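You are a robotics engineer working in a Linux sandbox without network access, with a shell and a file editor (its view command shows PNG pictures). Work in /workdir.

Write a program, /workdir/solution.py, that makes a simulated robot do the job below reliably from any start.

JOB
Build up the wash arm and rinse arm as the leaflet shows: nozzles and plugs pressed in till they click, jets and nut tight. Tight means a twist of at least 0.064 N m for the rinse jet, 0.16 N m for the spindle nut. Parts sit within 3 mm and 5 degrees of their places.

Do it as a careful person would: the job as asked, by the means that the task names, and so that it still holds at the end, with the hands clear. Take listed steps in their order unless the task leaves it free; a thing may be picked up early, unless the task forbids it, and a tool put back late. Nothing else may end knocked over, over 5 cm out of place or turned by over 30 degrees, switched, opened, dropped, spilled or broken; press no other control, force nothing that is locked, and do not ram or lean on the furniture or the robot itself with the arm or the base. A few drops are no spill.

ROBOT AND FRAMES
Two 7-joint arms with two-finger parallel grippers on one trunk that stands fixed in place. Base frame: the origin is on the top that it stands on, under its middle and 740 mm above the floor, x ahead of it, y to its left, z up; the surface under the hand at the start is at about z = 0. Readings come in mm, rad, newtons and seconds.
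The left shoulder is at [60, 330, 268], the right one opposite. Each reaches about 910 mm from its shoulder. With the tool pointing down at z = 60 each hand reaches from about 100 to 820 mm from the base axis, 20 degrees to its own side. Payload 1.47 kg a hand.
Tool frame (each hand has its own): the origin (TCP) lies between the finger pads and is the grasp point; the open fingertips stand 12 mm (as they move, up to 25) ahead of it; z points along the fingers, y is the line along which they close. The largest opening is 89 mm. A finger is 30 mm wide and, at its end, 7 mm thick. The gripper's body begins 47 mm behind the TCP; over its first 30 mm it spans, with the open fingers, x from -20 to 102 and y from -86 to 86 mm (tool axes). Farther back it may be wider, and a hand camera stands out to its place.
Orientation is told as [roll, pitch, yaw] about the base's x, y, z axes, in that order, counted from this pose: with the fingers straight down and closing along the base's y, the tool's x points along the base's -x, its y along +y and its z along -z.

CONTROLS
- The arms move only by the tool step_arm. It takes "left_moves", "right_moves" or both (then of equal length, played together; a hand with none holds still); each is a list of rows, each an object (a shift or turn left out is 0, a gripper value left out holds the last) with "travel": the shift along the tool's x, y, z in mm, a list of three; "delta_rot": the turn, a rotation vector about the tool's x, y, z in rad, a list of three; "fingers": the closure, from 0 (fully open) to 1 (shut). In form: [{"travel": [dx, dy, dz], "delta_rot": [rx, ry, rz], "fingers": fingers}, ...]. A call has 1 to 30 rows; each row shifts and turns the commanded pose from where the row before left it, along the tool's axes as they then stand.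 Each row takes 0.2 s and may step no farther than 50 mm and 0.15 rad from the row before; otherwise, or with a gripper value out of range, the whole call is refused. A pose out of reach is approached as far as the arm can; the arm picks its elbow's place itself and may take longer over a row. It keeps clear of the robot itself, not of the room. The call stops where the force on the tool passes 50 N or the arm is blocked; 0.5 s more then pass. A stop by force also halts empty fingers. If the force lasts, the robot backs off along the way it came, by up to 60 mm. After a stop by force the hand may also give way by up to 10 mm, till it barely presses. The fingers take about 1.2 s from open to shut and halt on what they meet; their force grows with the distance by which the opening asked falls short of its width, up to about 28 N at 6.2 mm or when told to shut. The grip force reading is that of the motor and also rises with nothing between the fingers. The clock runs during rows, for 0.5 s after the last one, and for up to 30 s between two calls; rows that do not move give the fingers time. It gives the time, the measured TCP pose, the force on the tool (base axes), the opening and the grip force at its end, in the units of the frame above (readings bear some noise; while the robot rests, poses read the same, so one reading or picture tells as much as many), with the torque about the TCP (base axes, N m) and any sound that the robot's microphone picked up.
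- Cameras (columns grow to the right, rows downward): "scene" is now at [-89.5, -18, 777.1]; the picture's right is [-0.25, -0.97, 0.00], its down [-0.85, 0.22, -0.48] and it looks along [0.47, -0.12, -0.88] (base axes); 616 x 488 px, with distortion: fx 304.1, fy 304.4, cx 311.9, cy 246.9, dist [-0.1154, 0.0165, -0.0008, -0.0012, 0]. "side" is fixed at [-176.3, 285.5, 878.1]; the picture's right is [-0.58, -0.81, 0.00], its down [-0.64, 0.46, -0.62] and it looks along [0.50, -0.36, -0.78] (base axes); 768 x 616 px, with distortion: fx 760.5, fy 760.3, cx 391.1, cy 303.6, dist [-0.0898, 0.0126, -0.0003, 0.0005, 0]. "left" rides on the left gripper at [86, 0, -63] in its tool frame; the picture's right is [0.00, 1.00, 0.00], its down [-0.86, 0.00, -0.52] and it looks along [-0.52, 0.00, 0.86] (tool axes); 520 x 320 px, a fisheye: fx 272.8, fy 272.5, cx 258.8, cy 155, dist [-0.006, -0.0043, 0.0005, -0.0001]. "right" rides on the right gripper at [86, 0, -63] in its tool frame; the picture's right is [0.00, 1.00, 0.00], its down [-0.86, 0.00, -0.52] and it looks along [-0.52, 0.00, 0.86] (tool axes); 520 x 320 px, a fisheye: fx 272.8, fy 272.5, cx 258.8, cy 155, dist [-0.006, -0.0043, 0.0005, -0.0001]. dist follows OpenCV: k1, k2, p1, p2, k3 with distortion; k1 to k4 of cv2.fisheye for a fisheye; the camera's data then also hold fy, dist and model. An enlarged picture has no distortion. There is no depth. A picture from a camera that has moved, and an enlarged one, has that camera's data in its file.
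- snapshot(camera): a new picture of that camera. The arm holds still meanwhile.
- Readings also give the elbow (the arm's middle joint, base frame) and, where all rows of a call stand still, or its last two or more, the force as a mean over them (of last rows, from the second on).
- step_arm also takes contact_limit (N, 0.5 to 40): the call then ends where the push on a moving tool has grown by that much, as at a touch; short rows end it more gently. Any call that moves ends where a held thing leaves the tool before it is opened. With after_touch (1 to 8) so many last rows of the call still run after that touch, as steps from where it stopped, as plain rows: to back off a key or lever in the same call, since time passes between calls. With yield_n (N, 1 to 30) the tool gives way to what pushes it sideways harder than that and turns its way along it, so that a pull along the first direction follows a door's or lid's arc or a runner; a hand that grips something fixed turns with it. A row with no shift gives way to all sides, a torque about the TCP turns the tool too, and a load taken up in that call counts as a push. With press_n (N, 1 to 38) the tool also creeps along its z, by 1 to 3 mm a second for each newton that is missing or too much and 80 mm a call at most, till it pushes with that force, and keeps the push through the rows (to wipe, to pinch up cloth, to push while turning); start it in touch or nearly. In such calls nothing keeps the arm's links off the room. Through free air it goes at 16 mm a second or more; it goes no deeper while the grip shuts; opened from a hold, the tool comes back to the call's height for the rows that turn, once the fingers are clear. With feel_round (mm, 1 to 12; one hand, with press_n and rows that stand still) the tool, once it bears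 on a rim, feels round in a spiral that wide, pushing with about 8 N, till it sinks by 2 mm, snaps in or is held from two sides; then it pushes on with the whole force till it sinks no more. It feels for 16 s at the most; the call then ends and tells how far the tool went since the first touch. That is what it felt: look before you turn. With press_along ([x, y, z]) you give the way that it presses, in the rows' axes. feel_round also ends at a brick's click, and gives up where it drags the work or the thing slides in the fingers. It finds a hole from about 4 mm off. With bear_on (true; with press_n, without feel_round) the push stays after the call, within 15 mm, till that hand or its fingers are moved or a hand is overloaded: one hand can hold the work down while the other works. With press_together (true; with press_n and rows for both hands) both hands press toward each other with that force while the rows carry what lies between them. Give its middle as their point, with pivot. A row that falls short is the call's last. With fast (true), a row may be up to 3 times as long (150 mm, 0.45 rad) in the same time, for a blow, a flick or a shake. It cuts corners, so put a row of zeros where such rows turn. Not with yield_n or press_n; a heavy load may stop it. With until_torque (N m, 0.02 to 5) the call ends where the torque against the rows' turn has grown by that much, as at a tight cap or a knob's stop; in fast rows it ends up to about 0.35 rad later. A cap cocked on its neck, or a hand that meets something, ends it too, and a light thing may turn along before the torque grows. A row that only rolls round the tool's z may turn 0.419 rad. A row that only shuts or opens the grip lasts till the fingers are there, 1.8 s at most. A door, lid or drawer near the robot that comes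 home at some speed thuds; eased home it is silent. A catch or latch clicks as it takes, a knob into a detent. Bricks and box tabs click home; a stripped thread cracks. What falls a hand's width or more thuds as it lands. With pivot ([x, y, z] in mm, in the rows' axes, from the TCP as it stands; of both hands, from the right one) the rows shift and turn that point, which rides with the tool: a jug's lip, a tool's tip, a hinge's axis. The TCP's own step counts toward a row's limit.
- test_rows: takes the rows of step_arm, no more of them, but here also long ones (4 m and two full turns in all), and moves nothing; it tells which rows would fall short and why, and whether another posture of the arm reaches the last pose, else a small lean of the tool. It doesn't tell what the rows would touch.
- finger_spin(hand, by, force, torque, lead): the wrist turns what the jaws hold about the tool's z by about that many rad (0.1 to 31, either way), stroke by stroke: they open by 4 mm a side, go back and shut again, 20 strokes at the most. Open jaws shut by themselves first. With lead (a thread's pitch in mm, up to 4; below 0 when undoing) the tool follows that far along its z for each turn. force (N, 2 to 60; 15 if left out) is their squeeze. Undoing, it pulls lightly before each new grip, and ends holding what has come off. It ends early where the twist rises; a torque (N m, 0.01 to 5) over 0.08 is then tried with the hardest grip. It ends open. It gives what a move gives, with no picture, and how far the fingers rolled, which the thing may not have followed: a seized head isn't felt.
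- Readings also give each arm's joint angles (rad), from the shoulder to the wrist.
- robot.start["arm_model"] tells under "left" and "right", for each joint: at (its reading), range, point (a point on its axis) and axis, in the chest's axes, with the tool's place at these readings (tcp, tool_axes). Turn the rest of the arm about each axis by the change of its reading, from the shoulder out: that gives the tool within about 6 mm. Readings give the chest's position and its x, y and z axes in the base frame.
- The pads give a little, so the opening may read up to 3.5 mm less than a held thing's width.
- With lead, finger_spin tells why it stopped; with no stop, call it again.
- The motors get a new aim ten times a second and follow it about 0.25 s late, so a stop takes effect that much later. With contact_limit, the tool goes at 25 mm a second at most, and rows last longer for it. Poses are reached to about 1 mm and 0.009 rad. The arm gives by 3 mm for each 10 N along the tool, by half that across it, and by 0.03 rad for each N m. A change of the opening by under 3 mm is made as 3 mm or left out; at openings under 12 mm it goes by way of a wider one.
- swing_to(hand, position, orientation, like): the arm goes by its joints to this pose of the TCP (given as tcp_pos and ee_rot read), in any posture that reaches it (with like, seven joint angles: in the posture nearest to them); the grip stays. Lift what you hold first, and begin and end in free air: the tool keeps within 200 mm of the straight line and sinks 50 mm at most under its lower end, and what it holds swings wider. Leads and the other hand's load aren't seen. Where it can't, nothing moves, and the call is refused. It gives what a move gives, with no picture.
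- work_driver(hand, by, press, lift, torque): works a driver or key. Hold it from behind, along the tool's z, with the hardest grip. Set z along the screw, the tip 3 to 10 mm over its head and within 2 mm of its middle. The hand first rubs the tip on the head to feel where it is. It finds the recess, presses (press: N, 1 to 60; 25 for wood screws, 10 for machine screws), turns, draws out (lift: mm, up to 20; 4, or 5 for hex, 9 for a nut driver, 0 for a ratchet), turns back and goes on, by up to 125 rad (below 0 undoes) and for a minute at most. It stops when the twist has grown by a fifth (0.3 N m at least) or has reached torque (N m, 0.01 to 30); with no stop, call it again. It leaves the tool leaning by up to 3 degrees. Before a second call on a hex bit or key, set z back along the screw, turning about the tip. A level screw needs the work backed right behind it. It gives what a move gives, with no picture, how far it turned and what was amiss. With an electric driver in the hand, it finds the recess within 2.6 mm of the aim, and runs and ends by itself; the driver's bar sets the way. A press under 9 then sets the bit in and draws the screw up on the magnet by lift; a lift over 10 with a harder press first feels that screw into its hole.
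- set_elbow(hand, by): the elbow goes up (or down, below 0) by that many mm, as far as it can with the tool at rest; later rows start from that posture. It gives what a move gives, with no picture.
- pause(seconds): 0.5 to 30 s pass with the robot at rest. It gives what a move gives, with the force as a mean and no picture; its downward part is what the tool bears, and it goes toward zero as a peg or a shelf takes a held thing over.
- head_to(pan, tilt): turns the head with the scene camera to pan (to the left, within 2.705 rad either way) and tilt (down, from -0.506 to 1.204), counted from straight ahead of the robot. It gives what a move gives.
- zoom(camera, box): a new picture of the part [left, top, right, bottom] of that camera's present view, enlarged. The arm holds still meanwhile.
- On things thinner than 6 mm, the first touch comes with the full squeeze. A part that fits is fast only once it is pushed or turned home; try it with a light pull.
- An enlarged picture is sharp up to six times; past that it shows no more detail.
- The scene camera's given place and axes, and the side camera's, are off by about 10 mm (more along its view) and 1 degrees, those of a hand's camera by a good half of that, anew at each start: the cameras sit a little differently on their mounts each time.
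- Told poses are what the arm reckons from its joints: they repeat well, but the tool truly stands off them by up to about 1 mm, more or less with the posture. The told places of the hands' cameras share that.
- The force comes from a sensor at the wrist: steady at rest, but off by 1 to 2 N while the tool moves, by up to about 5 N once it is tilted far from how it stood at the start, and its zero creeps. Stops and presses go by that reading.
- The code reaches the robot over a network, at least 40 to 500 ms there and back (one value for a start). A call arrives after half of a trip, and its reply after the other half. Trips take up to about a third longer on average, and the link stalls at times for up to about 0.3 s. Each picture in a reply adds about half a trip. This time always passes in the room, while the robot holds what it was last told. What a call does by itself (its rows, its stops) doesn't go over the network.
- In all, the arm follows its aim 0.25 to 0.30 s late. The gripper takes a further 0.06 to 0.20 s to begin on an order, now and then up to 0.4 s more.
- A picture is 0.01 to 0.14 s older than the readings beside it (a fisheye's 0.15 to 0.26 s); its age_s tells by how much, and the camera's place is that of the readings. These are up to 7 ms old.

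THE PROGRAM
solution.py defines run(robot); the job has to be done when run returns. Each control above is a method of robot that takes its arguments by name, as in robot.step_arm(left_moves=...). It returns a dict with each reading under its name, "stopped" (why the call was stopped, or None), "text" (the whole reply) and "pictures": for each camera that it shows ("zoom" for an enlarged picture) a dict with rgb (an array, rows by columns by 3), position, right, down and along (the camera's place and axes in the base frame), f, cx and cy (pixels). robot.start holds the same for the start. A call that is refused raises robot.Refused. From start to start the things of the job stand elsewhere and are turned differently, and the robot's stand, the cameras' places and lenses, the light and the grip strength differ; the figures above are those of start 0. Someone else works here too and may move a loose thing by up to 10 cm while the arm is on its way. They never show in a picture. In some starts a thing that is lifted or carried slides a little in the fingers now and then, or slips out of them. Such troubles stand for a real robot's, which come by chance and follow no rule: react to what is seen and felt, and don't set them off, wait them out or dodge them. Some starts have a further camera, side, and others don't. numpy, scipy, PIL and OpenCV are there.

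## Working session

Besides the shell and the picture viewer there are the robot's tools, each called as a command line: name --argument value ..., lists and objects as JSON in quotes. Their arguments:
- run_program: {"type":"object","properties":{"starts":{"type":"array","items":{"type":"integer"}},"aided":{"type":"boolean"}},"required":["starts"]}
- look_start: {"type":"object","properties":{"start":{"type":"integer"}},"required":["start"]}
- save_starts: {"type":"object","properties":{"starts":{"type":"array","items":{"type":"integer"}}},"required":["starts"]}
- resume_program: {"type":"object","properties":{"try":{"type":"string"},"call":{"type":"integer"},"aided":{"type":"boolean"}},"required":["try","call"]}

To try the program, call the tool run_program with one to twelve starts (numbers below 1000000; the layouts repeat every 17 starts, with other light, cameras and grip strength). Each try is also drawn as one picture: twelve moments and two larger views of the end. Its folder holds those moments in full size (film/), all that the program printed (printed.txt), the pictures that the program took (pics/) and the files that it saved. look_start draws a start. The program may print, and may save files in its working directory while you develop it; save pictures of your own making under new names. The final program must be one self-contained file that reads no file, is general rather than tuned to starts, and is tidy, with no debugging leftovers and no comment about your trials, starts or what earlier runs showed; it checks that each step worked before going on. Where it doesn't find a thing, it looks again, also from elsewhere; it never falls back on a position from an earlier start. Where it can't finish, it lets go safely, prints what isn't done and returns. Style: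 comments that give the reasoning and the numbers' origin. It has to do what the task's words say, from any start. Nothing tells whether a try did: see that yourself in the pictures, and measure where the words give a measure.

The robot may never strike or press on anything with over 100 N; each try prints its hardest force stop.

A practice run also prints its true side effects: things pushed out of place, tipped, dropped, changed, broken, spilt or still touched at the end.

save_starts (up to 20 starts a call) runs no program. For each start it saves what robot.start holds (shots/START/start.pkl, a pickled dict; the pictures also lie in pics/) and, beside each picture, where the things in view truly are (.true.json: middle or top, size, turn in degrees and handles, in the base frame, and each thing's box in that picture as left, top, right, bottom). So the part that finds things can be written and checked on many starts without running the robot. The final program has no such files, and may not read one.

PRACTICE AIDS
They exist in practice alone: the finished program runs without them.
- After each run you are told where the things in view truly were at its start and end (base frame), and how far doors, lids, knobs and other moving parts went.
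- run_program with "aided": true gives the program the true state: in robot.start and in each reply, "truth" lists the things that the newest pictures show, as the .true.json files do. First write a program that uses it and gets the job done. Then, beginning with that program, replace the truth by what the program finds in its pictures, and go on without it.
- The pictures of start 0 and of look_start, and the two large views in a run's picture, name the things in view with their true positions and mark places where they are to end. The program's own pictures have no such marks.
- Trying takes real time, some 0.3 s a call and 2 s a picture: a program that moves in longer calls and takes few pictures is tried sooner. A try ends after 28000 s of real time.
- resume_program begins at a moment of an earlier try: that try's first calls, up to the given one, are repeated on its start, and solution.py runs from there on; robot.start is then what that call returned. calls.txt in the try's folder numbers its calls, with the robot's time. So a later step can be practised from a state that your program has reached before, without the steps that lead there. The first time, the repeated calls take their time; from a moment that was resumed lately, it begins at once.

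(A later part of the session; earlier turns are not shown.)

```bash
cd /workdir && cat src/75_handling.py
```

```text
# ---------------------------------------------------------------- handling

SPINDLE_TOP, SHOULDER_TOP = 146.4, 132.4        # the spindle is 8 mm thick between these heights, and 12 mm below
PITCH_OF_THREAD = 1.25                          # M8


class Hands:
    """Takes, carries and fits parts, and checks each of these steps."""

    def __init__(self, rig, eyes, scene, planner):
        self.rig, self.eyes, self.scene, self.planner = rig, eyes, scene, planner
        self.grip = dict.fromkeys(HANDS)        # the grasp that each hand has shut on
        self.zero = dict.fromkeys(HANDS)        # what its force sensor read when it last stood free at its present tilt
        self.level_at = 0.0                     # the height at which the hand that holds a fitted arm keeps it level

    def confirm(self, hand, part, firmness, target=None, least=0.45):
        """Looks at a part from where the hand is, and gives its pose."""
        picture = self.eyes.shoot(hand, part.pose.p if target is None else target, min(part.kind.radius, 60) + 16)
        pose, share = self.scene.refit([picture], part, firmness)
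        if share < least:
            part.close = False
            raise Trouble(f"the {part.kind.name} isn't where it should be")
        return pose

    def take(self, grasp):
        """Shuts a hand on a part, after a last look from just above it."""
        rig, hand, part = self.rig, grasp.hand, grasp.part
        print('take', hand, part, 'lean', np.degrees(angle_between(grasp.tool().z, -UP)).round(), (grasp.way.pitch, round(grasp.way.tilt), grasp.width), 'spot', grasp.hold.local(grasp.way.middle), grasp.opening, round(grasp.cost, 2))  #DEV
        self.planner.failed.append((hand, grasp.tool()))        # until it has worked
        rig.fingers(hand, grasp.opening)
        rig.go(hand, rig.space(hand).above(grasp.approach()), *grasp.course())
        if part in self.scene.bars():   # on the spindle it lies level but may have swung; the two arms' reckonings differ a little
            firmness = upright(0.8, 0.05)
        else:                           # one picture can't tell height from distance, so the height is kept
            firmness = stiffness([2, 2, 0.05], [0.005, 0.005, 0.05])
        part.move(self.confirm(hand, part, firmness, grasp.tool()([0, 0, 20])))
        self.zero[hand] = rig.force(hand)

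        tool, approach = grasp.tool(), grasp.approach()
        down = unit(tool.p - approach.p)
        # The arm's reckoning may be 1 mm off; where the pads have to go right down to the table, they feel for it.
        to_table = not apart(tool(hand_skin(grasp.opening)), self.scene.fixtures, PAD_GAP + 0.8)
        touched = rig.move(hand, [approach], 5, contact_limit=8)
        if not touched:
            rig.settle(hand, approach)
            touched = rig.feel(hand, down, 22 + 2.5 * to_table, [22], step=2)
        short = (tool.p - rig.pose(hand).p) @ down
        if touched and short > 2:
            part.close = False
            raise Trouble(f"the fingers met something beside the {part.kind.name}")
        if norm(tool.p - rig.pose(hand).p) > 5:
            raise Trouble(f"the {hand} arm falls short of the {part.kind.name}")
        rig.settle(hand, tool + down * -(short + 0.5) * touched)
        print('  touched', touched, to_table, round(short, 2), rig.pose(hand).p - tool.p)  #DEV
        self.grip[hand] = grasp
        # Rubber goes oval in a full grip, and the seal has to stay round to pass over its boss.
        rig.fingers(hand, grasp.width - 5 if part.kind is SEAL else 0)
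        rig.rest(hand, 1)
        print('  grip', rig.opening(hand), grasp.width, rig.state[hand + '_gripper_force'], rig.force(hand))  #DEV
        if not -grasp.way.give < rig.opening(hand) - grasp.width < 2:
            part.close = False
            raise Trouble(f"the fingers didn't shut on the {part.kind.name}")
        self.planner.failed.pop()

    def back_out(self, hand):
        across = self.rig.pose(hand).y
        self.rig.shift(hand, unit(UP - (UP @ across) * across) * 20, 5)
        self.rig.rise(hand)

    def let_go(self, hand):
        grasp, self.grip[hand], self.rig.load[hand] = self.grip[hand], None, NO_BALLS
        self.rig.fingers(hand, grasp.opening)
        self.back_out(hand)

    def pick(self, grasp):
        rig, hand, part = self.rig, grasp.hand, grasp.part
        rig.park(OTHER[hand])
        self.take(grasp)
        self.scene.loose.remove(part)
        skin = part.skin(4)
        for other in self.scene.loose:      # what leaned on it will now lie differently
            other.close &= apart(skin, other.solids(), 1.5)
        rig.load[hand], rig.heard = grasp.load(), ""
        rig.shift(hand, UP * 14, 3)
        rig.rise(hand)

    def held(self, grasp):
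        """The part where the hand now holds it."""
        return Part(grasp.part.kind, self.rig.pose(grasp.hand) * grasp.hold.inverse(), close=True)

    def carry(self, grasp, goal, aside=0.0):
        """Brings a part over its goal. There, or shifted `aside`, it is looked at, as it may have slid or turned
        between the pads. Gives the picture."""
        rig, hand, kind = self.rig, grasp.hand, grasp.part.kind
        hover = rig.space(hand).above(goal * grasp.hold)
        rig.go(hand, hover + aside, hover, *grasp.at(goal), step=25 if kind in ARMS else 45)
        if rig.opening(hand) < grasp.width - 7 or kind is SEAL and "thud" in rig.heard:     # the fingers don't shut after the seal
            raise Dropped(f"the {kind.name} has left the fingers")
        tool, start = rig.pose(hand), self.held(grasp).pose
        picture = self.eyes.shoot(hand, start.p - 12 * UP - aside / 2, min(kind.radius, 50) + 32)
        views, self.zero[hand] = [(picture, picture.hidden)], rig.force(hand)
        pose, share, _ = fit(views, kind.features, start, stiffness([0.7, 0.2, 0.7], [0.003, 0.03, 0.003], tool.R), (3, 2, 1.2, 0.8))
        print('  in hand', (pose.p - start.p) @ tool.R, np.degrees(turn_of(pose.R @ start.R.T)) @ tool.R, round(share, 2), 'w', rig.opening(hand), 'pic', picture.index)  #DEV
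        LOG[picture.index]['held'] = (kind.name, start.p, start.R)  #DEV
        if share < (0.5 if kind is SEAL else 0.75):     # the squeezed seal never fits well
            firmness = stiffness([3, 0.2, 3], [0.003, 0.15, 0.003], tool.R)
            fits = [fit(views, kind.features, start.turned(turn(tool.y * angle), start.p) + -drop * UP, firmness, (4, 3, 2, 1.2, 0.8))
                    for angle in (0, -0.2, 0.2) for drop in np.arange(-3, 2 * kind.band + 4, 3)]
            slid = max(fits, key=lambda entry: entry[1])
            print('  slid?', (slid[0].p - start.p) @ tool.R, np.degrees(turn_of(slid[0].R @ start.R.T)) @ tool.R, round(slid[1], 2))  #DEV
            if slid[1] > share + 0.15:
                pose, share, _ = slid
        if share > 0.55 and (norm(pose.p - start.p) > (3.5 if kind is SEAL else 1.8) or norm(turn_of(pose.R @ start.R.T)) > 0.035):
            grasp.hold = pose.inverse() * tool
            rig.load[hand] = grasp.load()
            if not self.planner.still_fits(grasp, goal):
                raise Trouble(f"the {kind.name} has slid in the fingers")
        return picture

    def height(self, grasp, goal):
        return self.rig.pose(grasp.hand).p[2] - (goal * grasp.hold).p[2]

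    def lower(self, grasp, goal, to, wary=(), limit=3.0):
        """Lowers a part till it is `to` mm above its goal, or touches. Gives whether it touched."""
        height = self.height(grasp, goal)
        touched = height > to + 0.5 and self.rig.feel(grasp.hand, -UP, height - to, [height - at for at in wary], limit=limit)
        print('  lower', round(height, 1), '->', round(to, 1), touched, self.rig.pose(grasp.hand).p - (goal * grasp.hold).p, self.push(grasp.hand))  #DEV
        return touched

    def come_over(self, grasp, goal, height):
        """Lowers a part to some height straight above its goal. Gives whether it touched on the way."""
        def aim_down():
            self.rig.settle(grasp.hand, goal * grasp.hold + self.height(grasp, goal) * UP)

        aim_down()
        if self.lower(grasp, goal, height):
            return True
        aim_down()
        return False

    def put_down(self, grasp, goal):
        part = grasp.part
        print('put down at', goal.p)  #DEV
        self.carry(grasp, goal)
        touched = self.come_over(grasp, goal, 8) or self.lower(grasp, goal, -6, [3, -3])
        if not touched and self.height(grasp, goal) > 5:
            self.planner.failed.append((grasp.hand, goal * grasp.hold))
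            raise Trouble(f"the {grasp.hand} arm falls short of the table")
        part.pose, part.close = goal, not grasp.way.tilt        # one that lies may roll
        self.scene.loose.append(part)
        self.let_go(grasp.hand)
        if part.close:
            part.pose = self.confirm(grasp.hand, part, stiffness([2, 2, 0.05], [0.005, 0.005, 0.1]))

    def relocate(self, grasp, goal):
        self.pick(grasp)
        self.put_down(grasp, goal)

    def slide(self, grasp, poses):
        """Draws or pushes a loose part along the table as far as it goes, and lets go once it rests."""
        rig, hand = self.rig, grasp.hand
        if rig.play(hand, rig.rows(hand, poses, 5), contact_limit=15):
            self.planner.failed.append((hand, grasp.tool()))
        print('  dragged', rig.state['stopped'], rig.pose(hand).p - poses[-1].p, 'to', rig.pose(hand).p, rig.opening(hand), self.push(hand))  #DEV
        if grasp.opening:
            rig.feel(hand, -UP, rig.pose(hand).p[2], step=2.5, limit=4)
            print('  rests', rig.pose(hand).p, self.push(hand))  #DEV
        grasp.part.pose += level(rig.pose(hand).p - grasp.tool().p)
        grasp.part.close = False
        self.let_go(hand)

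    def drag(self, grasp):
        self.rig.park(OTHER[grasp.hand])
        self.take(grasp)
        self.slide(grasp, grasp.track())

    def turn_over(self, grasp, goal, poses):
        """Hoists an arm by one end, sets its other end on the table and lays it down. That turns it between the pads."""
        rig, hand, part = self.rig, grasp.hand, grasp.part
        self.pick(grasp)
        rig.move(hand, grasp.track(), 15)
        rig.load[hand] = grasp.hoisted().load()
        rig.go(hand, *poses, step=25)
        rig.play(hand, rig.rows(hand, poses[1:2], 15))
        rig.feel(hand, -UP, 130, step=3)
        print('  on its foot', rig.pose(hand).p - poses[2].p, rig.opening(hand), self.push(hand))  #DEV
        scale = [1, 1, rig.pose(hand).p[2] / poses[2].p[2]]     # to the height at which it does stand
        part.pose, grasp.hold = goal, goal.inverse() * poses[-1]
        self.scene.loose.append(part)
        self.slide(grasp, [Pose(pose.p * scale, pose.R) for pose in poses[3:]])

    def steady(self, hand, bar, reach, axes):
        """Holds a fitted arm by one end, as it would see-saw under 2 N, and swings it into line with some axes."""
        grasp = self.planner.on_bar(hand, bar, reach, axes)
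        if not grasp:
            raise NoWay(f"the {hand} hand can't hold the {bar.kind.name}")
        self.take(grasp)
        print('  swivel', np.degrees(wrap(grasp.swing_to - heading(bar.pose.x))))  #DEV
        if self.rig.move(hand, grasp.arc(self.rig.pose(hand), 0.04), 14, contact_limit=15):
            raise Trouble(f"the {bar.kind.name} doesn't turn freely")
        bar.move(Pose([*self.scene.manifold.pose.p[:2], bar.pose.p[2]], axes))
        self.scene.update_work()
        self.level_at = self.rig.pose(hand).p[2]

    def push(self, hand):
        return self.rig.force(hand) - self.zero[hand]

    def bear(self, hand, force):
        """Sets the push on a held part to so many newtons, straight down, so that a chamfer can lead it sideways.
        A hand that holds the arm's far end takes up its share of the lever, and keeps the arm level."""
        rig, holder = self.rig, OTHER[hand]
        change = force * UP - self.push(hand)
        changes = {hand: (change, 0)}
        if self.grip[holder]:       # the arm tips about its washer's edge; a part that slides builds up 0.7 of the force
            near, far = (abs(self.grip[holder].part.pose.local(rig.pose(h).p)[0]) for h in (hand, holder))
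            lever = 0.7 * (near - 20) / (far + 20)
            changes[holder] = lever * change[2] * UP - level(self.push(holder)), (self.level_at - rig.pose(holder).p[2]) * UP
        rig.nudge(changes)
        print('   bear', round(force, 1), rig.pose(hand).p, self.push(hand), *([round(rig.pose(holder).p[2] - self.level_at, 1), self.push(holder)] if self.grip[holder] else []))  #DEV

    def ease(self, hand, most, done=lambda: False):
        """Pushes harder by 4 N a step, up to `most`, till it is `done`. Gives whether it came to that."""
        at_most = 0
        for _ in range(30):
            push = self.push(hand)[2]
            at_most += push > most - 2
            if done() or at_most == 3:
                break
            self.bear(hand, min(max(push, 0) + 4, most))
        return done()

    def relax(self, hand):
        for _ in range(4):
            if norm(self.push(hand)) < 2.5 and not (self.grip[OTHER[hand]] and abs(self.push(OTHER[hand])[2]) > 3):
                break
            self.bear(hand, 0)

    def is_fast(self, hand):
        """Tries a held part with a light pull. Lifting the rinse arm by it takes only a good newton."""
        self.relax(hand)
        self.rig.nudge({hand: (np.zeros(3), 4 * UP)})
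        fast = self.push(hand)[2] < -1
        print('   pull', self.push(hand), fast)  #DEV
        self.rig.nudge({hand: (np.zeros(3), -4 * UP)})
        return fast

    def work_down(self, grasp, goal, to, wary=()):
        """Lowers a part on the spindle till it is `to` mm above its seat, and eases it past the edges that it catches on.
        The most is asked of the bush: its chamfer may have to push the wash arm's hub aside, which takes about 10 N."""
        for _ in range(25):
            if not self.lower(grasp, goal, to, wary, limit=4.5):        # rubbing along the spindle reads up to 4 N
                return
            past = max(self.height(grasp, goal) - 3, to + 0.5)
            freed = self.ease(grasp.hand, 20 if grasp.part.kind is BUSH else 10, lambda: self.height(grasp, goal) < past)
            self.relax(grasp.hand)
            if not freed:
                break
        raise Trouble(f"the {grasp.part.kind.name} doesn't go down the spindle")

    def centre(self, grasp, thickness):
        """Touches the spindle with a part's bore from four sides, and goes to the middle of that."""
        rig, hand, kind = self.rig, grasp.hand, grasp.part.kind
        middle, play = rig.pose(hand), kind.bore - thickness
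        across = unit(level(middle.y))
        for way in (across, np.cross(UP, across)):
            for limit in (2.0, 3.5):        # the force reads 1 to 2 N off in motion, so a touch that comes early is false
                ends = []
                for side in (1, -1):
                    if not rig.feel(hand, side * way, play + 7, step=1, limit=limit):
                        raise Trouble(f"the {kind.name} isn't round the spindle")
                    ends.append((rig.pose(hand).p - middle.p) @ way)
                print('  centre', np.round(ends, 2))  #DEV
                if ends[0] - ends[1] > 0.72 * play:
                    break
            middle = middle + np.mean(ends) * way
            rig.settle(hand, middle)

    def thread(self, grasp, goal):
        """Lowers a part over the spindle on to its seat. Where it ends up it has a millimetre of play or less, finer
        than the cameras tell; so it is first centred by touch, at a height where it has more."""
        kind = grasp.part.kind
        top, shoulder = np.array([SPINDLE_TOP, SHOULDER_TOP]) + kind.middle - goal.p[2]
        height, thickness, steps = {SEAL: (20, 12, [9]), WASH_ARM: (6, 12, []), BUSH: (top - 7, 8, [shoulder, 20])
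                                    }.get(kind, (top - 7, 8, [shoulder]))
        if self.height(grasp, goal) < height:       # it was taken where it had stuck
            self.rig.shift(grasp.hand, (height - self.height(grasp, goal)) * UP, 4)
        self.come_over(grasp, goal, top + 6)
        self.work_down(grasp, goal, height, [top])
        self.centre(grasp, thickness)
        self.scene.manifold.blend(Pose(level(self.held(grasp).pose.p), self.scene.manifold.pose.R))
        self.work_down(grasp, goal, 4.5, steps)
        self.lower(grasp, goal, -5, [3, -3])

    def enter(self, grasp, goal, rim, inside, force):
        """Leads a part's stem into its hole. At `rim` above the seat it would stand beside it, at `inside` it is in."""
        def height():
            return self.height(grasp, goal)

        if not self.come_over(grasp, goal, rim + 5):
            self.lower(grasp, goal, 0, [rim, inside])
        self.ease(grasp.hand, force, lambda: height() < inside - 2)
        if height() > (rim + inside) / 2:
            self.find_hole(grasp.hand)
            self.bear(grasp.hand, force)
            print('   after', (self.rig.pose(grasp.hand).p - (goal * grasp.hold).p), self.push(grasp.hand))  #DEV

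    def find_hole(self, hand):
        self.relax(hand)
        self.rig.rest(hand, press_n=8, feel_round=4)
        print('  feel_round', [l for l in self.rig.state['text'].splitlines() if not l.startswith(('left_', 'right_', 'chest', 'head pan', 'time_s')) and 'joints allow' not in l])  #DEV

    def press_in(self, grasp, goal):
        """Presses a nozzle or plug into the wash arm till it clicks. Its stem is 10 mm long."""
        rig, hand = self.rig, grasp.hand

        def clicked():
            return "snap" in rig.heard

        rig.heard = ""
        self.enter(grasp, goal, 10, 6.5, 10)
        self.ease(hand, 42, lambda: clicked() or self.height(grasp, goal) < -2.5)
        self.relax(hand)
        if not clicked() and self.height(grasp, goal) < 7:      # the pads slip at about 25 N, so the shut fingertips go on
            rig.fingers(hand, grasp.opening)
            rig.shift(hand, 30 * UP, 5)
            rig.fingers(hand, 0)
            if rig.feel(hand, -UP, 24, step=1.5):
                self.ease(hand, 42, clicked)
                self.relax(hand)
        if not clicked():
            raise Trouble(f"the {grasp.part.kind.name} didn't click")

    def screw_in(self, grasp, goal, rim, thread, torque):
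        """Sets a jet or the nut on its thread, which begins `thread` mm above its seat, and turns it tight. It first
        gets half a turn under a light push, so that it stands by itself when finger_spin opens the jaws."""
        rig, hand, kind = self.rig, grasp.hand, grasp.part.kind
        self.enter(grasp, goal, rim, thread + 0.5, 5)
        # All of the thread, and what is left of it where the part was begun before; in radians.
        whole, left = 2 * np.pi / PITCH_OF_THREAD * np.array([thread, min(self.height(grasp, goal), thread)])
        rows = rig.roll_room(hand, np.pi)
        rig.play(hand, rows + [STILL] * 2, until_torque=torque)
        print('   rolled', len(rows), rig.pose(hand).p, self.push(hand), rig.joints(hand))  #DEV
        if not self.is_fast(hand):
            raise Trouble(f"the {kind.name} didn't catch its thread")
        turned = len(rows) * ROLL_STEP
        while turned < whole + 6 * np.pi:
            reply = rig.call("finger_spin", hand=hand, by=24, force=15, torque=torque, lead=PITCH_OF_THREAD)
            turned += reply["fingers rolled"]
            print('   spin', reply["fingers rolled"], reply.get('strokes'), (rig.pose(hand).p - (goal * grasp.hold).p), 'of', left, turned)  #DEV
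            if reply["stopped"]:
                break
        if "rose to the torque" not in (reply["stopped"] or ""):
            raise Trouble(f"the {kind.name} didn't come tight")
        if turned < left - 2 * np.pi:
            rig.call("finger_spin", hand=hand, by=-min(whole + 2 * np.pi, 31), force=30, lead=-PITCH_OF_THREAD)
            raise Trouble(f"the {kind.name} came tight too early")
```

```bash
cd /workdir && cat src/70_grasps.py
```

```text
# ---------------------------------------------------------------- planning grasps

# The tool's pitches at which a part is put down. Below -60 and above 34 degrees the hand's body meets the table.
PITCHES = (0, -15, 15, -30, 30, 34, -40, -48, -56, -60)
PAD_SPOTS = np.stack(np.meshgrid(np.arange(-14, 14.1, 0.5), [0], np.arange(-20, 4, 0.5)), -1).reshape(-1, 3)
PAD_GAP = 0.6       # between the pads' corners and the table, or a wall that a part lies against
WASH_ZONE, RINSE_ZONE = np.array([72, 245]), np.array([200, 80])        # where the fitted arms bar the way to the table
NEAREST_SPOT = 170      # nearer to the robot, its own arms hide the table from the head


class Way:
    """How a part is to be gripped and put down. The fingers take it by a `band`, or by its two ends where that is
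    None. It is put down with the tool at `pitch` and its axis at `tilt` from upright. On its seat the pads end
    `pad_gap` above the band's lower edge; else the table is the limit."""

    def __init__(self, kind, band, pitch, tilt=0, pad_gap=None):
        self.pitch, self.tilt, self.by_ends = pitch, tilt, band is None
        ends = kind.points[:, 2]
        x, z, half, self.width = band or (0, (ends.min() + ends.max()) / 2, 4.0, float(np.ptp(ends)))
        self.middle = np.array([x, 0.0, z])
        self.line = half * (UP if self.by_ends else self.axes(0)[2])        # of contact, in the tool frame
        self.room = half - pad_gap if pad_gap else rest_on(kind, about_y(np.radians(tilt)), [0, 0], 0)(self.middle)[2] - PAD_GAP
        self.cost = 0.01 * abs(pitch) + 0.5 * (band != kind.bands[0]) + abs(x) / 300
        self.rolls = (0, 1.7, 3.4) if pad_gap and kind in (JET, NUT) else (0,)     # a thread is begun with half a turn
        self.least = 0.38       # the share of the line that has to be on the pads
        self.give = 7.0         # how much less than the width the opening may read, as the pads are soft

    def axes(self, spin):
        """The tool's axes in the part's frame."""
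        return aim(spin, 0, self.tilt) if self.by_ends else aim(spin, self.pitch + self.tilt)

    def grasp(self, part, spin, opening, *limits):
        """The grasp that has the line of contact well inside the pads, or None where too little of it is on them.
        Each of the limits is a direction in the tool frame, and how far the pads may stand out that way from the line's middle."""
        tip = tip_depth(self.width)
        spots = PAD_SPOTS + [0, 0, tip]
        for way, room in limits + ((-aim(0, self.pitch)[2], self.room),):
            reach = max(np.abs(way[:2]) @ [FINGER_HALF, gape / 2 + 7] + way[2] * tip_depth(gape) for gape in (self.width, opening))
            spots = spots[spots @ way >= reach - room]
        points = spots[:, None] + np.linspace(-1, 1, 9)[:, None] * self.line
        inside = np.minimum(FINGER_HALF - np.abs(points[..., 0]), tip - points[..., 2])
        covered = ramp(inside, 0, 3).mean(1)
        worth = covered + 0.02 * np.minimum(inside[:, 4], 9) - 0.002 * np.abs(spots[:, 0])
        if not len(spots) or covered[worth.argmax()] < self.least:
            return None
        axes = self.axes(spin)
        return Grasp(part, Pose(self.middle - axes @ spots[worth.argmax()], axes), self, opening, self.cost + 2 * (1.2 - worth.max()))


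class WallWay(Way):
    """For a part that has rolled against a wall. The pads close along the wall, on the part's ends, and set it straight
    as they shut. With the hand leaning away from the wall, they reach only about half way over the ends."""

    def __init__(self, part, wall, tilt):
        along = unit(np.cross(UP, wall.outward(part.pose.p))) @ part.pose.R
        self.skew = shortest_turn(UP, along * np.copysign(1, along[2]))
        super().__init__(part.kind, None, 0, tilt)
        self.width, self.least = round(2 * float(np.abs((part.kind.points - self.middle) @ along).max()), 1), 0.13

    def axes(self, spin):
        return self.skew @ super().axes(spin)


class BarWay(Way):
    """For a loose arm that lies in any way. The pads stand upright beside its bar, and may roll it as they shut."""

    def __init__(self, part, reach, pitch, pad_gap=None):
        band, roll = part.kind.band_at(reach), part.roll()
        self.skew = turn([-roll, 0, 0])
        super().__init__(part.kind, band, pitch, pad_gap=pad_gap)
        self.width = round(band.width * abs(np.cos(roll)) + 2 * band.half * abs(np.sin(roll)), 1)
        self.give, self.least = self.give + self.width - 2 * band.half, 0.3

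    def axes(self, spin):
        return self.skew @ super().axes(spin)


class Grasp:
    """`hold` is the tool's pose in the part's frame. The fingers come to it with an `opening`."""

    def __init__(self, part, hold, way, opening, cost):
        self.part, self.hold, self.way, self.opening, self.cost = part, hold, way, opening, cost
        self.width, self.axes, self.hand = way.width, hold.R, None      # the axes stay as planned if the part slides
        self.swing_to = None        # the heading that a fitted arm is to be given with this grasp
        self.path = []              # the poses through which a loose part is to be dragged, seen from the tool

    def tool(self):
        return self.part.pose * self.hold

    def dragging(self, poses):
        grasp = copy(self)
        grasp.path = [self.tool().inverse() * pose for pose in poses]
        return grasp

    def track(self):
        return [self.tool() * pose for pose in self.path]

    def hoisted(self):
        """The grasp once an arm has been raised by one end. The wash arm turns between the pads till it hangs nearly plumb."""
        grasp = copy(self)
        if self.part.kind is WASH_ARM:
            grasp.hold = self.hold.turned(about_y(-np.radians(80) * np.sign(self.way.middle[0])), self.way.middle)
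        return grasp

    def arc(self, tool, step):
        """The poses through which the tool swings a fitted arm about the spindle, at most `step` rad apart."""
        swing = 0 if self.swing_to is None else wrap(self.swing_to - heading(self.part.pose.x))
        count = int(np.ceil(abs(swing) / step)) * (abs(swing) > 0.012)
        return [tool.turned(about_z(a), self.part.pose.p) for a in np.linspace(0, swing, count + 1)[1:]]

    def course(self):
        """The poses that the tool goes through from just above the part."""
        return [self.approach(), self.tool(), *self.arc(self.tool(), 0.2), *self.track()]

    def at(self, goal):
        """The poses that the tool takes up with the part in its goal."""
        return [goal * self.hold * Pose([0, 0, 0], about_z(roll)) for roll in self.way.rolls]

    def approach(self):
        """The pose from which the pads go down along the part's sides."""
        tool = self.tool()
        return tool + 22 * unit(UP - (UP @ tool.y) * tool.y)

    def load(self):
        balls = self.part.kind.balls
        return np.c_[self.hold.local(balls[:, :3]), balls[:, 3]]

    def has_room(self, tool, solids, tall):
        """Whether the hand, open or shut, clears the solids at a pose, and the tall ones on its way up from there."""
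        skin = tool(hand_skin(self.opening))
        return (apart(skin, solids, 0.3) and apart(tool(hand_skin(self.width)), solids, 0.3)
                and apart(skin + np.arange(12, 110, 12)[:, None, None] * UP, tall, 0.5))


class Planner:
    """Finds how a part can be taken and where it can be put down. Nothing moves."""

    def __init__(self, rig, scene):
        self.rig, self.scene = rig, scene
        self.comfort = np.inf       # the most that a posture may cost
        self.whim = 0.0             # chance is added to the costs when a step is tried again, so that it goes another way
        self.failed = []            # the hands and tool poses with which a part wasn't taken or put down after all

    def posture_cost(self, space, poses):
        if any(hand == space.hand and norm(old.p - pose.p) < 12 and norm(turn_of(old.R.T @ pose.R)) < 0.3
               for hand, old in self.failed for pose in poses):
            return np.inf
        cost = space.entry(poses, self.rig.joints(space.hand))[1]
        return cost + self.whim * self.rig.rng.random() if cost < self.comfort else np.inf

    def pinned(self, part, without):
        """Whether an arm lies on the part or hangs over it."""
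        bars = [solid for bar in self.scene.loose + self.scene.built if bar.kind in ARMS and bar not in without
                and bar.heights()[1] > part.heights()[1] for solid in bar.solids()]
        return not apart(part.skin(4) + np.arange(6, 130, 8)[:, None, None] * UP, bars, -2.5)

    def grasps(self, part, ways, without=()):
        """The grasps with which a part can be lifted."""
        return iter(()) if self.pinned(part, without) else self.holds(part, ways, without)

    def holds(self, part, ways, without=()):
        """The grasps that the things round a part leave room for, the most upright first."""
        wall = self.scene.wall_by(part)
        solids, tall = self.scene.obstacles(part, *without, wall_gap=0.2 if wall else 5.0), self.scene.tall(part, *without)
        level_spin = np.degrees(heading(part.pose.R.T @ np.cross(UP, part.pose.z))) + 90
        options = []
        for way in ways:
            step = 2.5 if isinstance(way, WallWay) else 15
            for k, spin in enumerate((0, 180) if part.kind in ARMS else level_spin + np.arange(0, 360, step)):
                tool = part.pose.R @ way.axes(spin)
                lean, roll = np.degrees([np.arccos(np.clip(-tool[2, 2], -1, 1)), np.arcsin(min(abs(tool[2, 1]), 1))])
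                if lean < 67 and roll < 32:
                    options.append((0.01 * lean + 0.025 * roll + 0.05 * (k % 2), way, spin))
        for cost, way, spin in sorted(options, key=lambda option: option[0] + option[1].cost):
            if grasp := self.fitting(part, way, spin, solids, tall, wall):
                grasp.cost += cost
                yield grasp

    def fitting(self, part, way, spin, solids, tall, wall):
        """The deepest grasp that there is room for; the last one tried leaves a finger on the mat's edge."""
        axes, middle = part.pose.R @ way.axes(spin), part.pose(way.middle)
        height = middle[2] - max(part.heights()[0], self.scene.floor(part.pose.p)) - PAD_GAP
        beside = [[(-wall.outward(middle) @ axes, wall.distance(middle) - clear)] for clear in (4, PAD_GAP)] if wall else [[]]
        for lift in (0, 2, 4, 6, MAT_TOP):
            for spare, limits in product((12, 6), beside):
                grasp = way.grasp(part, spin, way.width + spare, (-axes[2], height - lift), *limits)
                if (grasp and grasp.has_room(grasp.tool(), solids, tall) and apart(grasp.approach()(hand_skin(grasp.opening)), solids, 1)
                        and all(apart(grasp.hold(hand_skin(gape)), part.kind.core, 0.2) for gape in (way.width + 1, grasp.opening))):
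                    grasp.cost += 0.06 * (12 - spare)
                    return grasp
        return None

    def reachable(self, hand, grasps):
        """Those of the grasps that the arm can make, with a view of the part from above; the best of each dozen first."""
        while batch := list(islice(grasps, 12)):
            for grasp in batch:
                space = self.rig.space(hand, hand_balls(grasp.opening), alone=True)
                hover, target = space.above(grasp.approach()), grasp.tool()([0, 0, 20])
                grasp.hand = hand
                grasp.cost += 0.5 * self.posture_cost(space, [hover, *grasp.course()])
                grasp.cost += 2 * (not apart(np.linspace(target, hover(CAMERA_AT), 30), self.scene.tall(grasp.part), 8))
            yield from sorted((grasp for grasp in batch if grasp.cost < np.inf), key=lambda grasp: grasp.cost)

    def placings(self, grasp, goals, alone=True):
        """Those of a part's goal poses that the hand can put it in, the best first."""
        space = self.rig.space(grasp.hand, np.r_[hand_balls(grasp.width), grasp.load()], alone)
        solids, tall = self.scene.obstacles(grasp.part), self.scene.tall(grasp.part)
        if not alone:
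            other = OTHER[grasp.hand]
            solids += [s.moved(self.rig.pose(other)).grown(8) for s in finger_solids(self.rig.opening(other)) + BODY_SOLIDS]
        costs = [self.posture_cost(space, [space.above(goal * grasp.hold), *grasp.at(goal)])
                 if grasp.has_room(goal * grasp.hold, solids, tall) else np.inf for goal in goals]
        return [goals[i] for i in np.argsort(costs) if costs[i] < np.inf]

    def still_fits(self, grasp, goal):
        """Whether the hand can go straight on to within 3 mm of a goal, now that the part has slid in it."""
        tool, hand = goal * grasp.hold + 3 * UP, grasp.hand
        return (grasp.has_room(tool, self.scene.obstacles(grasp.part), self.scene.tall(grasp.part))
                and self.rig.space(hand).line(self.rig.joints(hand), [tool + 30 * UP, tool]) is not None)

    def ways_to(self, seat):
        """The ways of putting a part on its seat that the spindle and the other parts leave room for."""
        kind, ways = seat.kind, []
        solids, tall = self.scene.obstacles(seat.part, *self.scene.loose), self.scene.tall(seat.part, *self.scene.loose)
        for pitch in (0,) if seat.base.kind in ARMS or kind is NUT else PITCHES:
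            way = Way(kind, kind.bands[0], pitch, pad_gap=seat.pad_gap)
            grasp = way.grasp(None, 0, kind.width + 12)
            if grasp and any(grasp.has_room(goal * grasp.hold, solids, tall) for goal in seat.goals()):
                ways.append(way)
        return ways

    def ways_aside(self, part, upright):
        """A part that stands on its head is let go 20 degrees short of lying, and tips the rest of the way itself;
        that leaves room for a better grip. A jet would tip back from 24 degrees on, so it is given less."""
        kind, wall = part.kind, self.scene.wall_by(part)
        if upright:
            return [Way(kind, band, pitch) for band in kind.bands for pitch in PITCHES]
        if len(kind.bands) == 1 or kind in ARMS:
            return []
        along_wall = wall and abs(part.pose.z @ unit(np.cross(UP, wall.outward(part.pose.p)))) > np.cos(np.radians(28))
        lying = 90 if part.tilt() < 150 else 103 if kind is JET else 110
        return ([Way(kind, band, pitch, tilt) for band in kind.bands for pitch in PITCHES for tilt in (lying, -lying)]
                + [Way(kind, None, 0, tilt) for tilt in (90, -90)]
                + [WallWay(part, wall, tilt) for tilt in (90, -90) if along_wall])

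    def to_seat(self, part, seat, without=()):
        """A grasp with which the part can be put on its seat as it lies, or None."""
        ways = self.ways_to(seat)
        for hand in seat.hands(self.scene.hands_for(part.pose.p)):
            failed = []
            for grasp in self.reachable(hand, (g for g in self.grasps(part, ways, without) if g.way not in failed)):
                if grasp.way not in failed:
                    if self.placings(grasp, seat.goals()):
                        return grasp
                    failed.append(grasp.way)
        return None

    def spots(self, part, wish):
        """Free, level places for a part, near `wish` and outside the arms' zones, the best first, each with a heading."""
        scene, kind = self.scene, part.kind
        grid = np.stack(np.meshgrid(np.arange(-230, 161, 15), np.arange(-450, 451, 15), [0]), -1).reshape(-1, 3)
        places = scene.eyes.bench(grid)
        solids = [solid for solid in scene.obstacles(part) if solid not in scene.fixtures[-2:]]
        found = []
        for yaw in np.arange(6) * np.pi / 6 if kind in ARMS else [0]:
            balls = places[:, None] + kind.balls[:, :3] @ about_z(yaw).T
            floors = scene.floor(balls[:, :, None] + (kind.balls[0, 3] + 6) * np.array([toward(k * np.pi / 3) for k in range(6)]))
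            balls[..., 2] = floors.max((1, 2))[:, None] + 6
            room = gap(balls, solids).min(1) - kind.balls[0, 3]
            offset = np.abs(scene.manifold.pose.local(balls)[..., :2])
            barred = (offset < WASH_ZONE).all(-1) | (offset < RINSE_ZONE).all(-1) & (kind in (JET, TOP_WASHER, NUT))
            cost = norm(level(places - wish)) / 350 - np.minimum(room, 45) / 25 + 0.5 * (floors[:, 0, 0] != MAT_TOP)
            usable = (np.ptp(floors, axis=(1, 2)) == 0) & (floors[:, 0, 0] <= MAT_TOP) & (room > 10) & ~barred.any(1)
            usable &= (balls[..., 0] > NEAREST_SPOT).all(1)
            found += [(cost[i], places[i] + floors[i, 0, 0] * UP, yaw) for i in np.flatnonzero(usable & (norm(level(places - part.pose.p)) > 40))]
        kept = []
        for _, place, yaw in sorted(found, key=lambda entry: entry[0]):
            if all(norm(place - other) > 45 for other, _ in kept):
                kept.append((place, yaw))
                yield kept[-1]

    def put_aside(self, grasp, wish, useful):
        """A pose at a free spot that the hand can put the part in and that is `useful`, or None."""
        kind, way = grasp.part.kind, grasp.way
        for place, along in islice(self.spots(grasp.part, wish), 10):
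            yaws = np.degrees(along) + np.array([0, 180]) if kind in ARMS else range(0, 360, 30)
            goals = [rest_on(kind, aim(yaw, way.pitch) @ grasp.axes.T, place, place[2]) for yaw in yaws]
            for goal in self.placings(grasp, goals)[:4 if way.tilt else 1]:
                if useful(Part(kind, goal, close=True)):
                    return goal
        return None

    def to_spot(self, part, upright, wish, useful, without=()):
        """A grasp and a goal pose that bring the part to a free spot, upright or on its side; or None."""
        for hand in self.scene.hands_for(part.pose.p):
            failed = []
            for grasp in self.reachable(hand, (g for g in self.grasps(part, self.ways_aside(part, upright), without) if g.way not in failed)):
                if grasp.way not in failed:
                    if goal := self.put_aside(grasp, wish, useful):
                        return grasp, goal
                    failed.append(grasp.way)
                if len(failed) == 3:
                    break
        return None

    def can_take(self, part, ways, hands, *without):
        return any(next(self.reachable(hand, islice(self.grasps(part, ways, without), 12)), None) for hand in hands)

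    def better_place(self, part, wish, useful, without=()):
        """The next move toward having the part upright at a `useful` spot. Where it can't be stood up from where
        it lies, or only with the arm twisted up, it is first laid down where it can."""
        def can_stand(laid):
            axes = shortest_turn(laid.pose.z, level(laid.pose.z)) @ laid.pose.R
            laid.pose = rest_on(laid.kind, axes, laid.pose.p, laid.heights()[0])
            return self.can_take(laid, self.ways_aside(laid, True), self.scene.hands_for(laid.pose.p), part)

        for self.comfort in (4.0, np.inf):
            if plan := self.to_spot(part, True, wish, useful, without) or self.to_spot(part, False, part.pose.p, can_stand, without):
                break
        self.comfort = np.inf
        return plan

    def barriers(self, part):
        """What a part can't be dragged through. An arm rides over whatever is lower than the manifold's boss."""
        arm = part.kind in ARMS
        return [solid for solid in self.scene.obstacles(part, *self.scene.loose * arm, wall_gap=0)
                if solid.top() > (36 if arm else part.heights()[0] + 4)]

    def strokes(self, part):
        """Level shifts that take a part to a roomier place and run it into nothing, the best first.
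        An arm's hub needs room for the whole hand."""
        arm, skin, middle, solids = part.kind in ARMS, part.skin(8), part.pose.p, self.barriers(part)
        shifts = np.array([length * toward(heading(part.pose.x) + k * np.pi / 8) for k in range(16)
                           for length in ((60, 110, 170) if arm else (35,))])
        free = gap(skin + (shifts[:, None] * np.arange(1, 9)[:, None] / 8)[:, :, None], solids).min((1, 2))
        usable = (free > min(gap(skin, solids).min(), 4) - 1) & ((middle + shifts)[:, 0] > min(middle[0], NEAREST_SPOT))
        gain = np.diff(np.minimum(gap(middle + np.array([0 * shifts, shifts]), solids), 130 if arm else 40), axis=0)[0]
        worth = (gain - 0.2 * norm(shifts) - 0.3 * arm * np.abs(shifts @ np.cross(UP, part.pose.x))
                 + 15 * self.whim * self.rig.rng.random(len(shifts)))
        return [shifts[i] for i in np.argsort(-worth) if usable[i]]

    def pulls(self, part):
        """Grasps on a loose arm's bar that draw it along, the gripped end ahead and raised over what lies in its way."""
        rise = UP * (3 if self.pinned(part, ()) else 25)
        ways = [BarWay(part, side * reach, pitch) for reach in np.arange(48, part.kind.radius - 10, 30)
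                for side in (1, -1) for pitch in (0, -30, 30)]
        for stroke, hold in product(self.strokes(part), list(self.holds(part, ways))):
            if (hold.tool().p - part.pose.p) @ unit(stroke) > -15:
                yield hold.dragging([hold.tool() + shift for shift in np.linspace(rise, rise + stroke, 6)])

    def shoves(self, part, strokes, above=0.0):
        """Poses of the shut fingers from which they push a part along: 3 mm behind it, at least 4 mm below its top,
        and above some share of its height."""
        (low, high), body = part.heights(), np.concatenate(part.bodies())
        heights = np.arange(low + 2 + above * (high - low), high - 4, 2)
        for stroke, pitch, spin, z in product(strokes, (0, -30, 30, -50), (90, 270, 0, 180), heights):
            ahead, axes = unit(level(stroke)), aim(np.degrees(heading(stroke)) + spin, pitch)
            skin = hand_skin(0) @ axes.T
            ends = skin[skin[:, 2] < skin[:, 2].min() + high - z]
            middle = part.pose(part.kind.bulk * UP)
            back = (ends - ends.mean(0)) @ ahead, (middle - body) @ ahead
            tool = Pose(level(middle - ends.mean(0)) - (back[0].max() + back[1].max() + 3) * ahead + (z - skin[:, 2].min()) * UP, axes)
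            grasp = Grasp(part, part.pose.inverse() * tool, Way(part.kind, Band(0, 0, 0, 0), pitch), 0, 0.01 * abs(pitch) + 0.05 * (z - low))
            yield grasp.dragging([tool + (stroke + 3 * ahead) * k / 5 for k in range(1, 6)])

    def to_open(self, part):
        """A grasp that helps a part out of a place in which it can't be picked up, or None.
        An arm on its side is pushed over by the top of its hub."""
        solids, tall = self.scene.obstacles(part), self.scene.tall(part)
        if part.kind in ARMS:
            options = [self.shoves(part, [-45 * level(part.pose.z)] if 70 < part.tilt() < 110 else [], 0.65), self.pulls(part)]
        else:
            options = [self.shoves(part, self.strokes(part))]
        for grasps in options:
            grasps = list(islice((g for g in grasps if all(g.has_room(pose, solids, tall) for pose in g.course()[1:])), 120))
            for hand in self.scene.hands_for(part.pose.p):
                if grasp := next(self.reachable(hand, iter(grasps)), None):
                    return grasp
        return None

    def layings(self, grasp, spots):
        """For an arm that hangs by one end: the goals that it can be laid in, each with the tool's poses. It is tipped
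        past the plumb line and set on its foot; then the hand draws it along while it comes down, so that the foot
        never has to be pushed. The hand ends leaning by 30 degrees, as upright pads would pry the tapering bar out."""
        part, side, length = grasp.part, np.sign(grasp.way.middle[0]), grasp.part.kind.radius + abs(grasp.way.middle[0])
        solids, tall, barriers = self.scene.obstacles(part), self.scene.tall(part), self.barriers(part)
        space = self.rig.space(grasp.hand, np.r_[hand_balls(grasp.width), grasp.load()], alone=True)
        for (place, yaw), about in product(spots, (0, np.pi)):
            goal = rest_on(part.kind, about_z(yaw + about), place, place[2])
            foot, way = goal([-side * part.kind.radius, 0, 0]), side * goal.x
            short, tipped = (goal.R @ about_y(side * np.radians(lean - 90)) @ grasp.hold.R for lean in (-10, 25))
            righting = turn_of(shortest_turn(tipped[:, 2], -UP - np.tan(np.pi / 6) * way))
            steps = [(short, 0, 70), (tipped, 0, 70)] + [(turn(k * righting) @ tipped, 1.5 * k, 0) for k in np.linspace(0, 1, 9)]
            poses = [Pose(foot + length * ((1.1 * np.sin(angle) - 0.1) * way + np.cos(angle) * UP) + rise * UP, axes)
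                     * Pose(-grasp.hold.local(grasp.way.middle)) for axes, angle, rise in steps]
            if (apart(foot - np.arange(0, 150, 10)[:, None] * way + 30 * UP, barriers, 30)
                    and all(grasp.has_room(pose, solids, tall) for pose in poses) and self.posture_cost(space, poses) < np.inf):
                yield goal, poses

    def to_turn_over(self, part):
        """For an arm that lies on its back: a grasp near one end, a goal and the poses that lay it there; or None.
        The 40 mm beyond the pads can swing through under the palm. The wash arm tapers, and so it turns about the
        pads' corners; it stays between them only if these are at the middle of its sides."""
        ways = [BarWay(part, side * (part.kind.radius - 40), pitch, 8 * (part.kind is WASH_ARM))
                for side in (1, -1) for pitch in (0, -30, 30, -50)]
        hoists = [hold.dragging([hold.tool() + (2 * part.kind.radius + 30) * UP]) for hold in self.grasps(part, ways)]
        spots = [*islice(self.spots(part, part.pose.p), 4),
                 *((part.pose.p + shift - part.kind.top * UP, heading(part.pose.x)) for shift in [0, *self.strokes(part)])]
        for hand in self.scene.hands_for(part.pose.p):
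            for grasp in islice(self.reachable(hand, iter(hoists)), 4):
                for goal, poses in self.layings(grasp.hoisted(), spots):
                    return grasp, goal, poses
        return None

    def on_bar(self, hand, bar, reach, axes):
        """The best grasp with which a fitted arm can be swung into line with some axes, or None. It is `reach` along
        the arm from the spindle, with the pads 14 mm down its sides."""
        kind = bar.kind
        band = kind.band_at(reach, 7)
        solids, tall = self.scene.obstacles(bar), self.scene.tall(bar, *bar.carried)
        grasps = []
        for spin in (0, 180):
            for pitch in (0, -20, 20):
                grasp = Way(kind, band, pitch, pad_gap=0.1).grasp(bar, spin, band.width + 20)
                grasp.swing_to = heading(axes[:, 0])
                # Its camera, which stands far out, is best turned away from the other hand.
                grasp.cost += 0.8 * (grasp.hold.x[0] * reach < 0)
                if grasp.has_room(grasp.tool(), solids, tall):
                    grasps.append(grasp)
        return next(self.reachable(hand, iter(grasps)), None)
```

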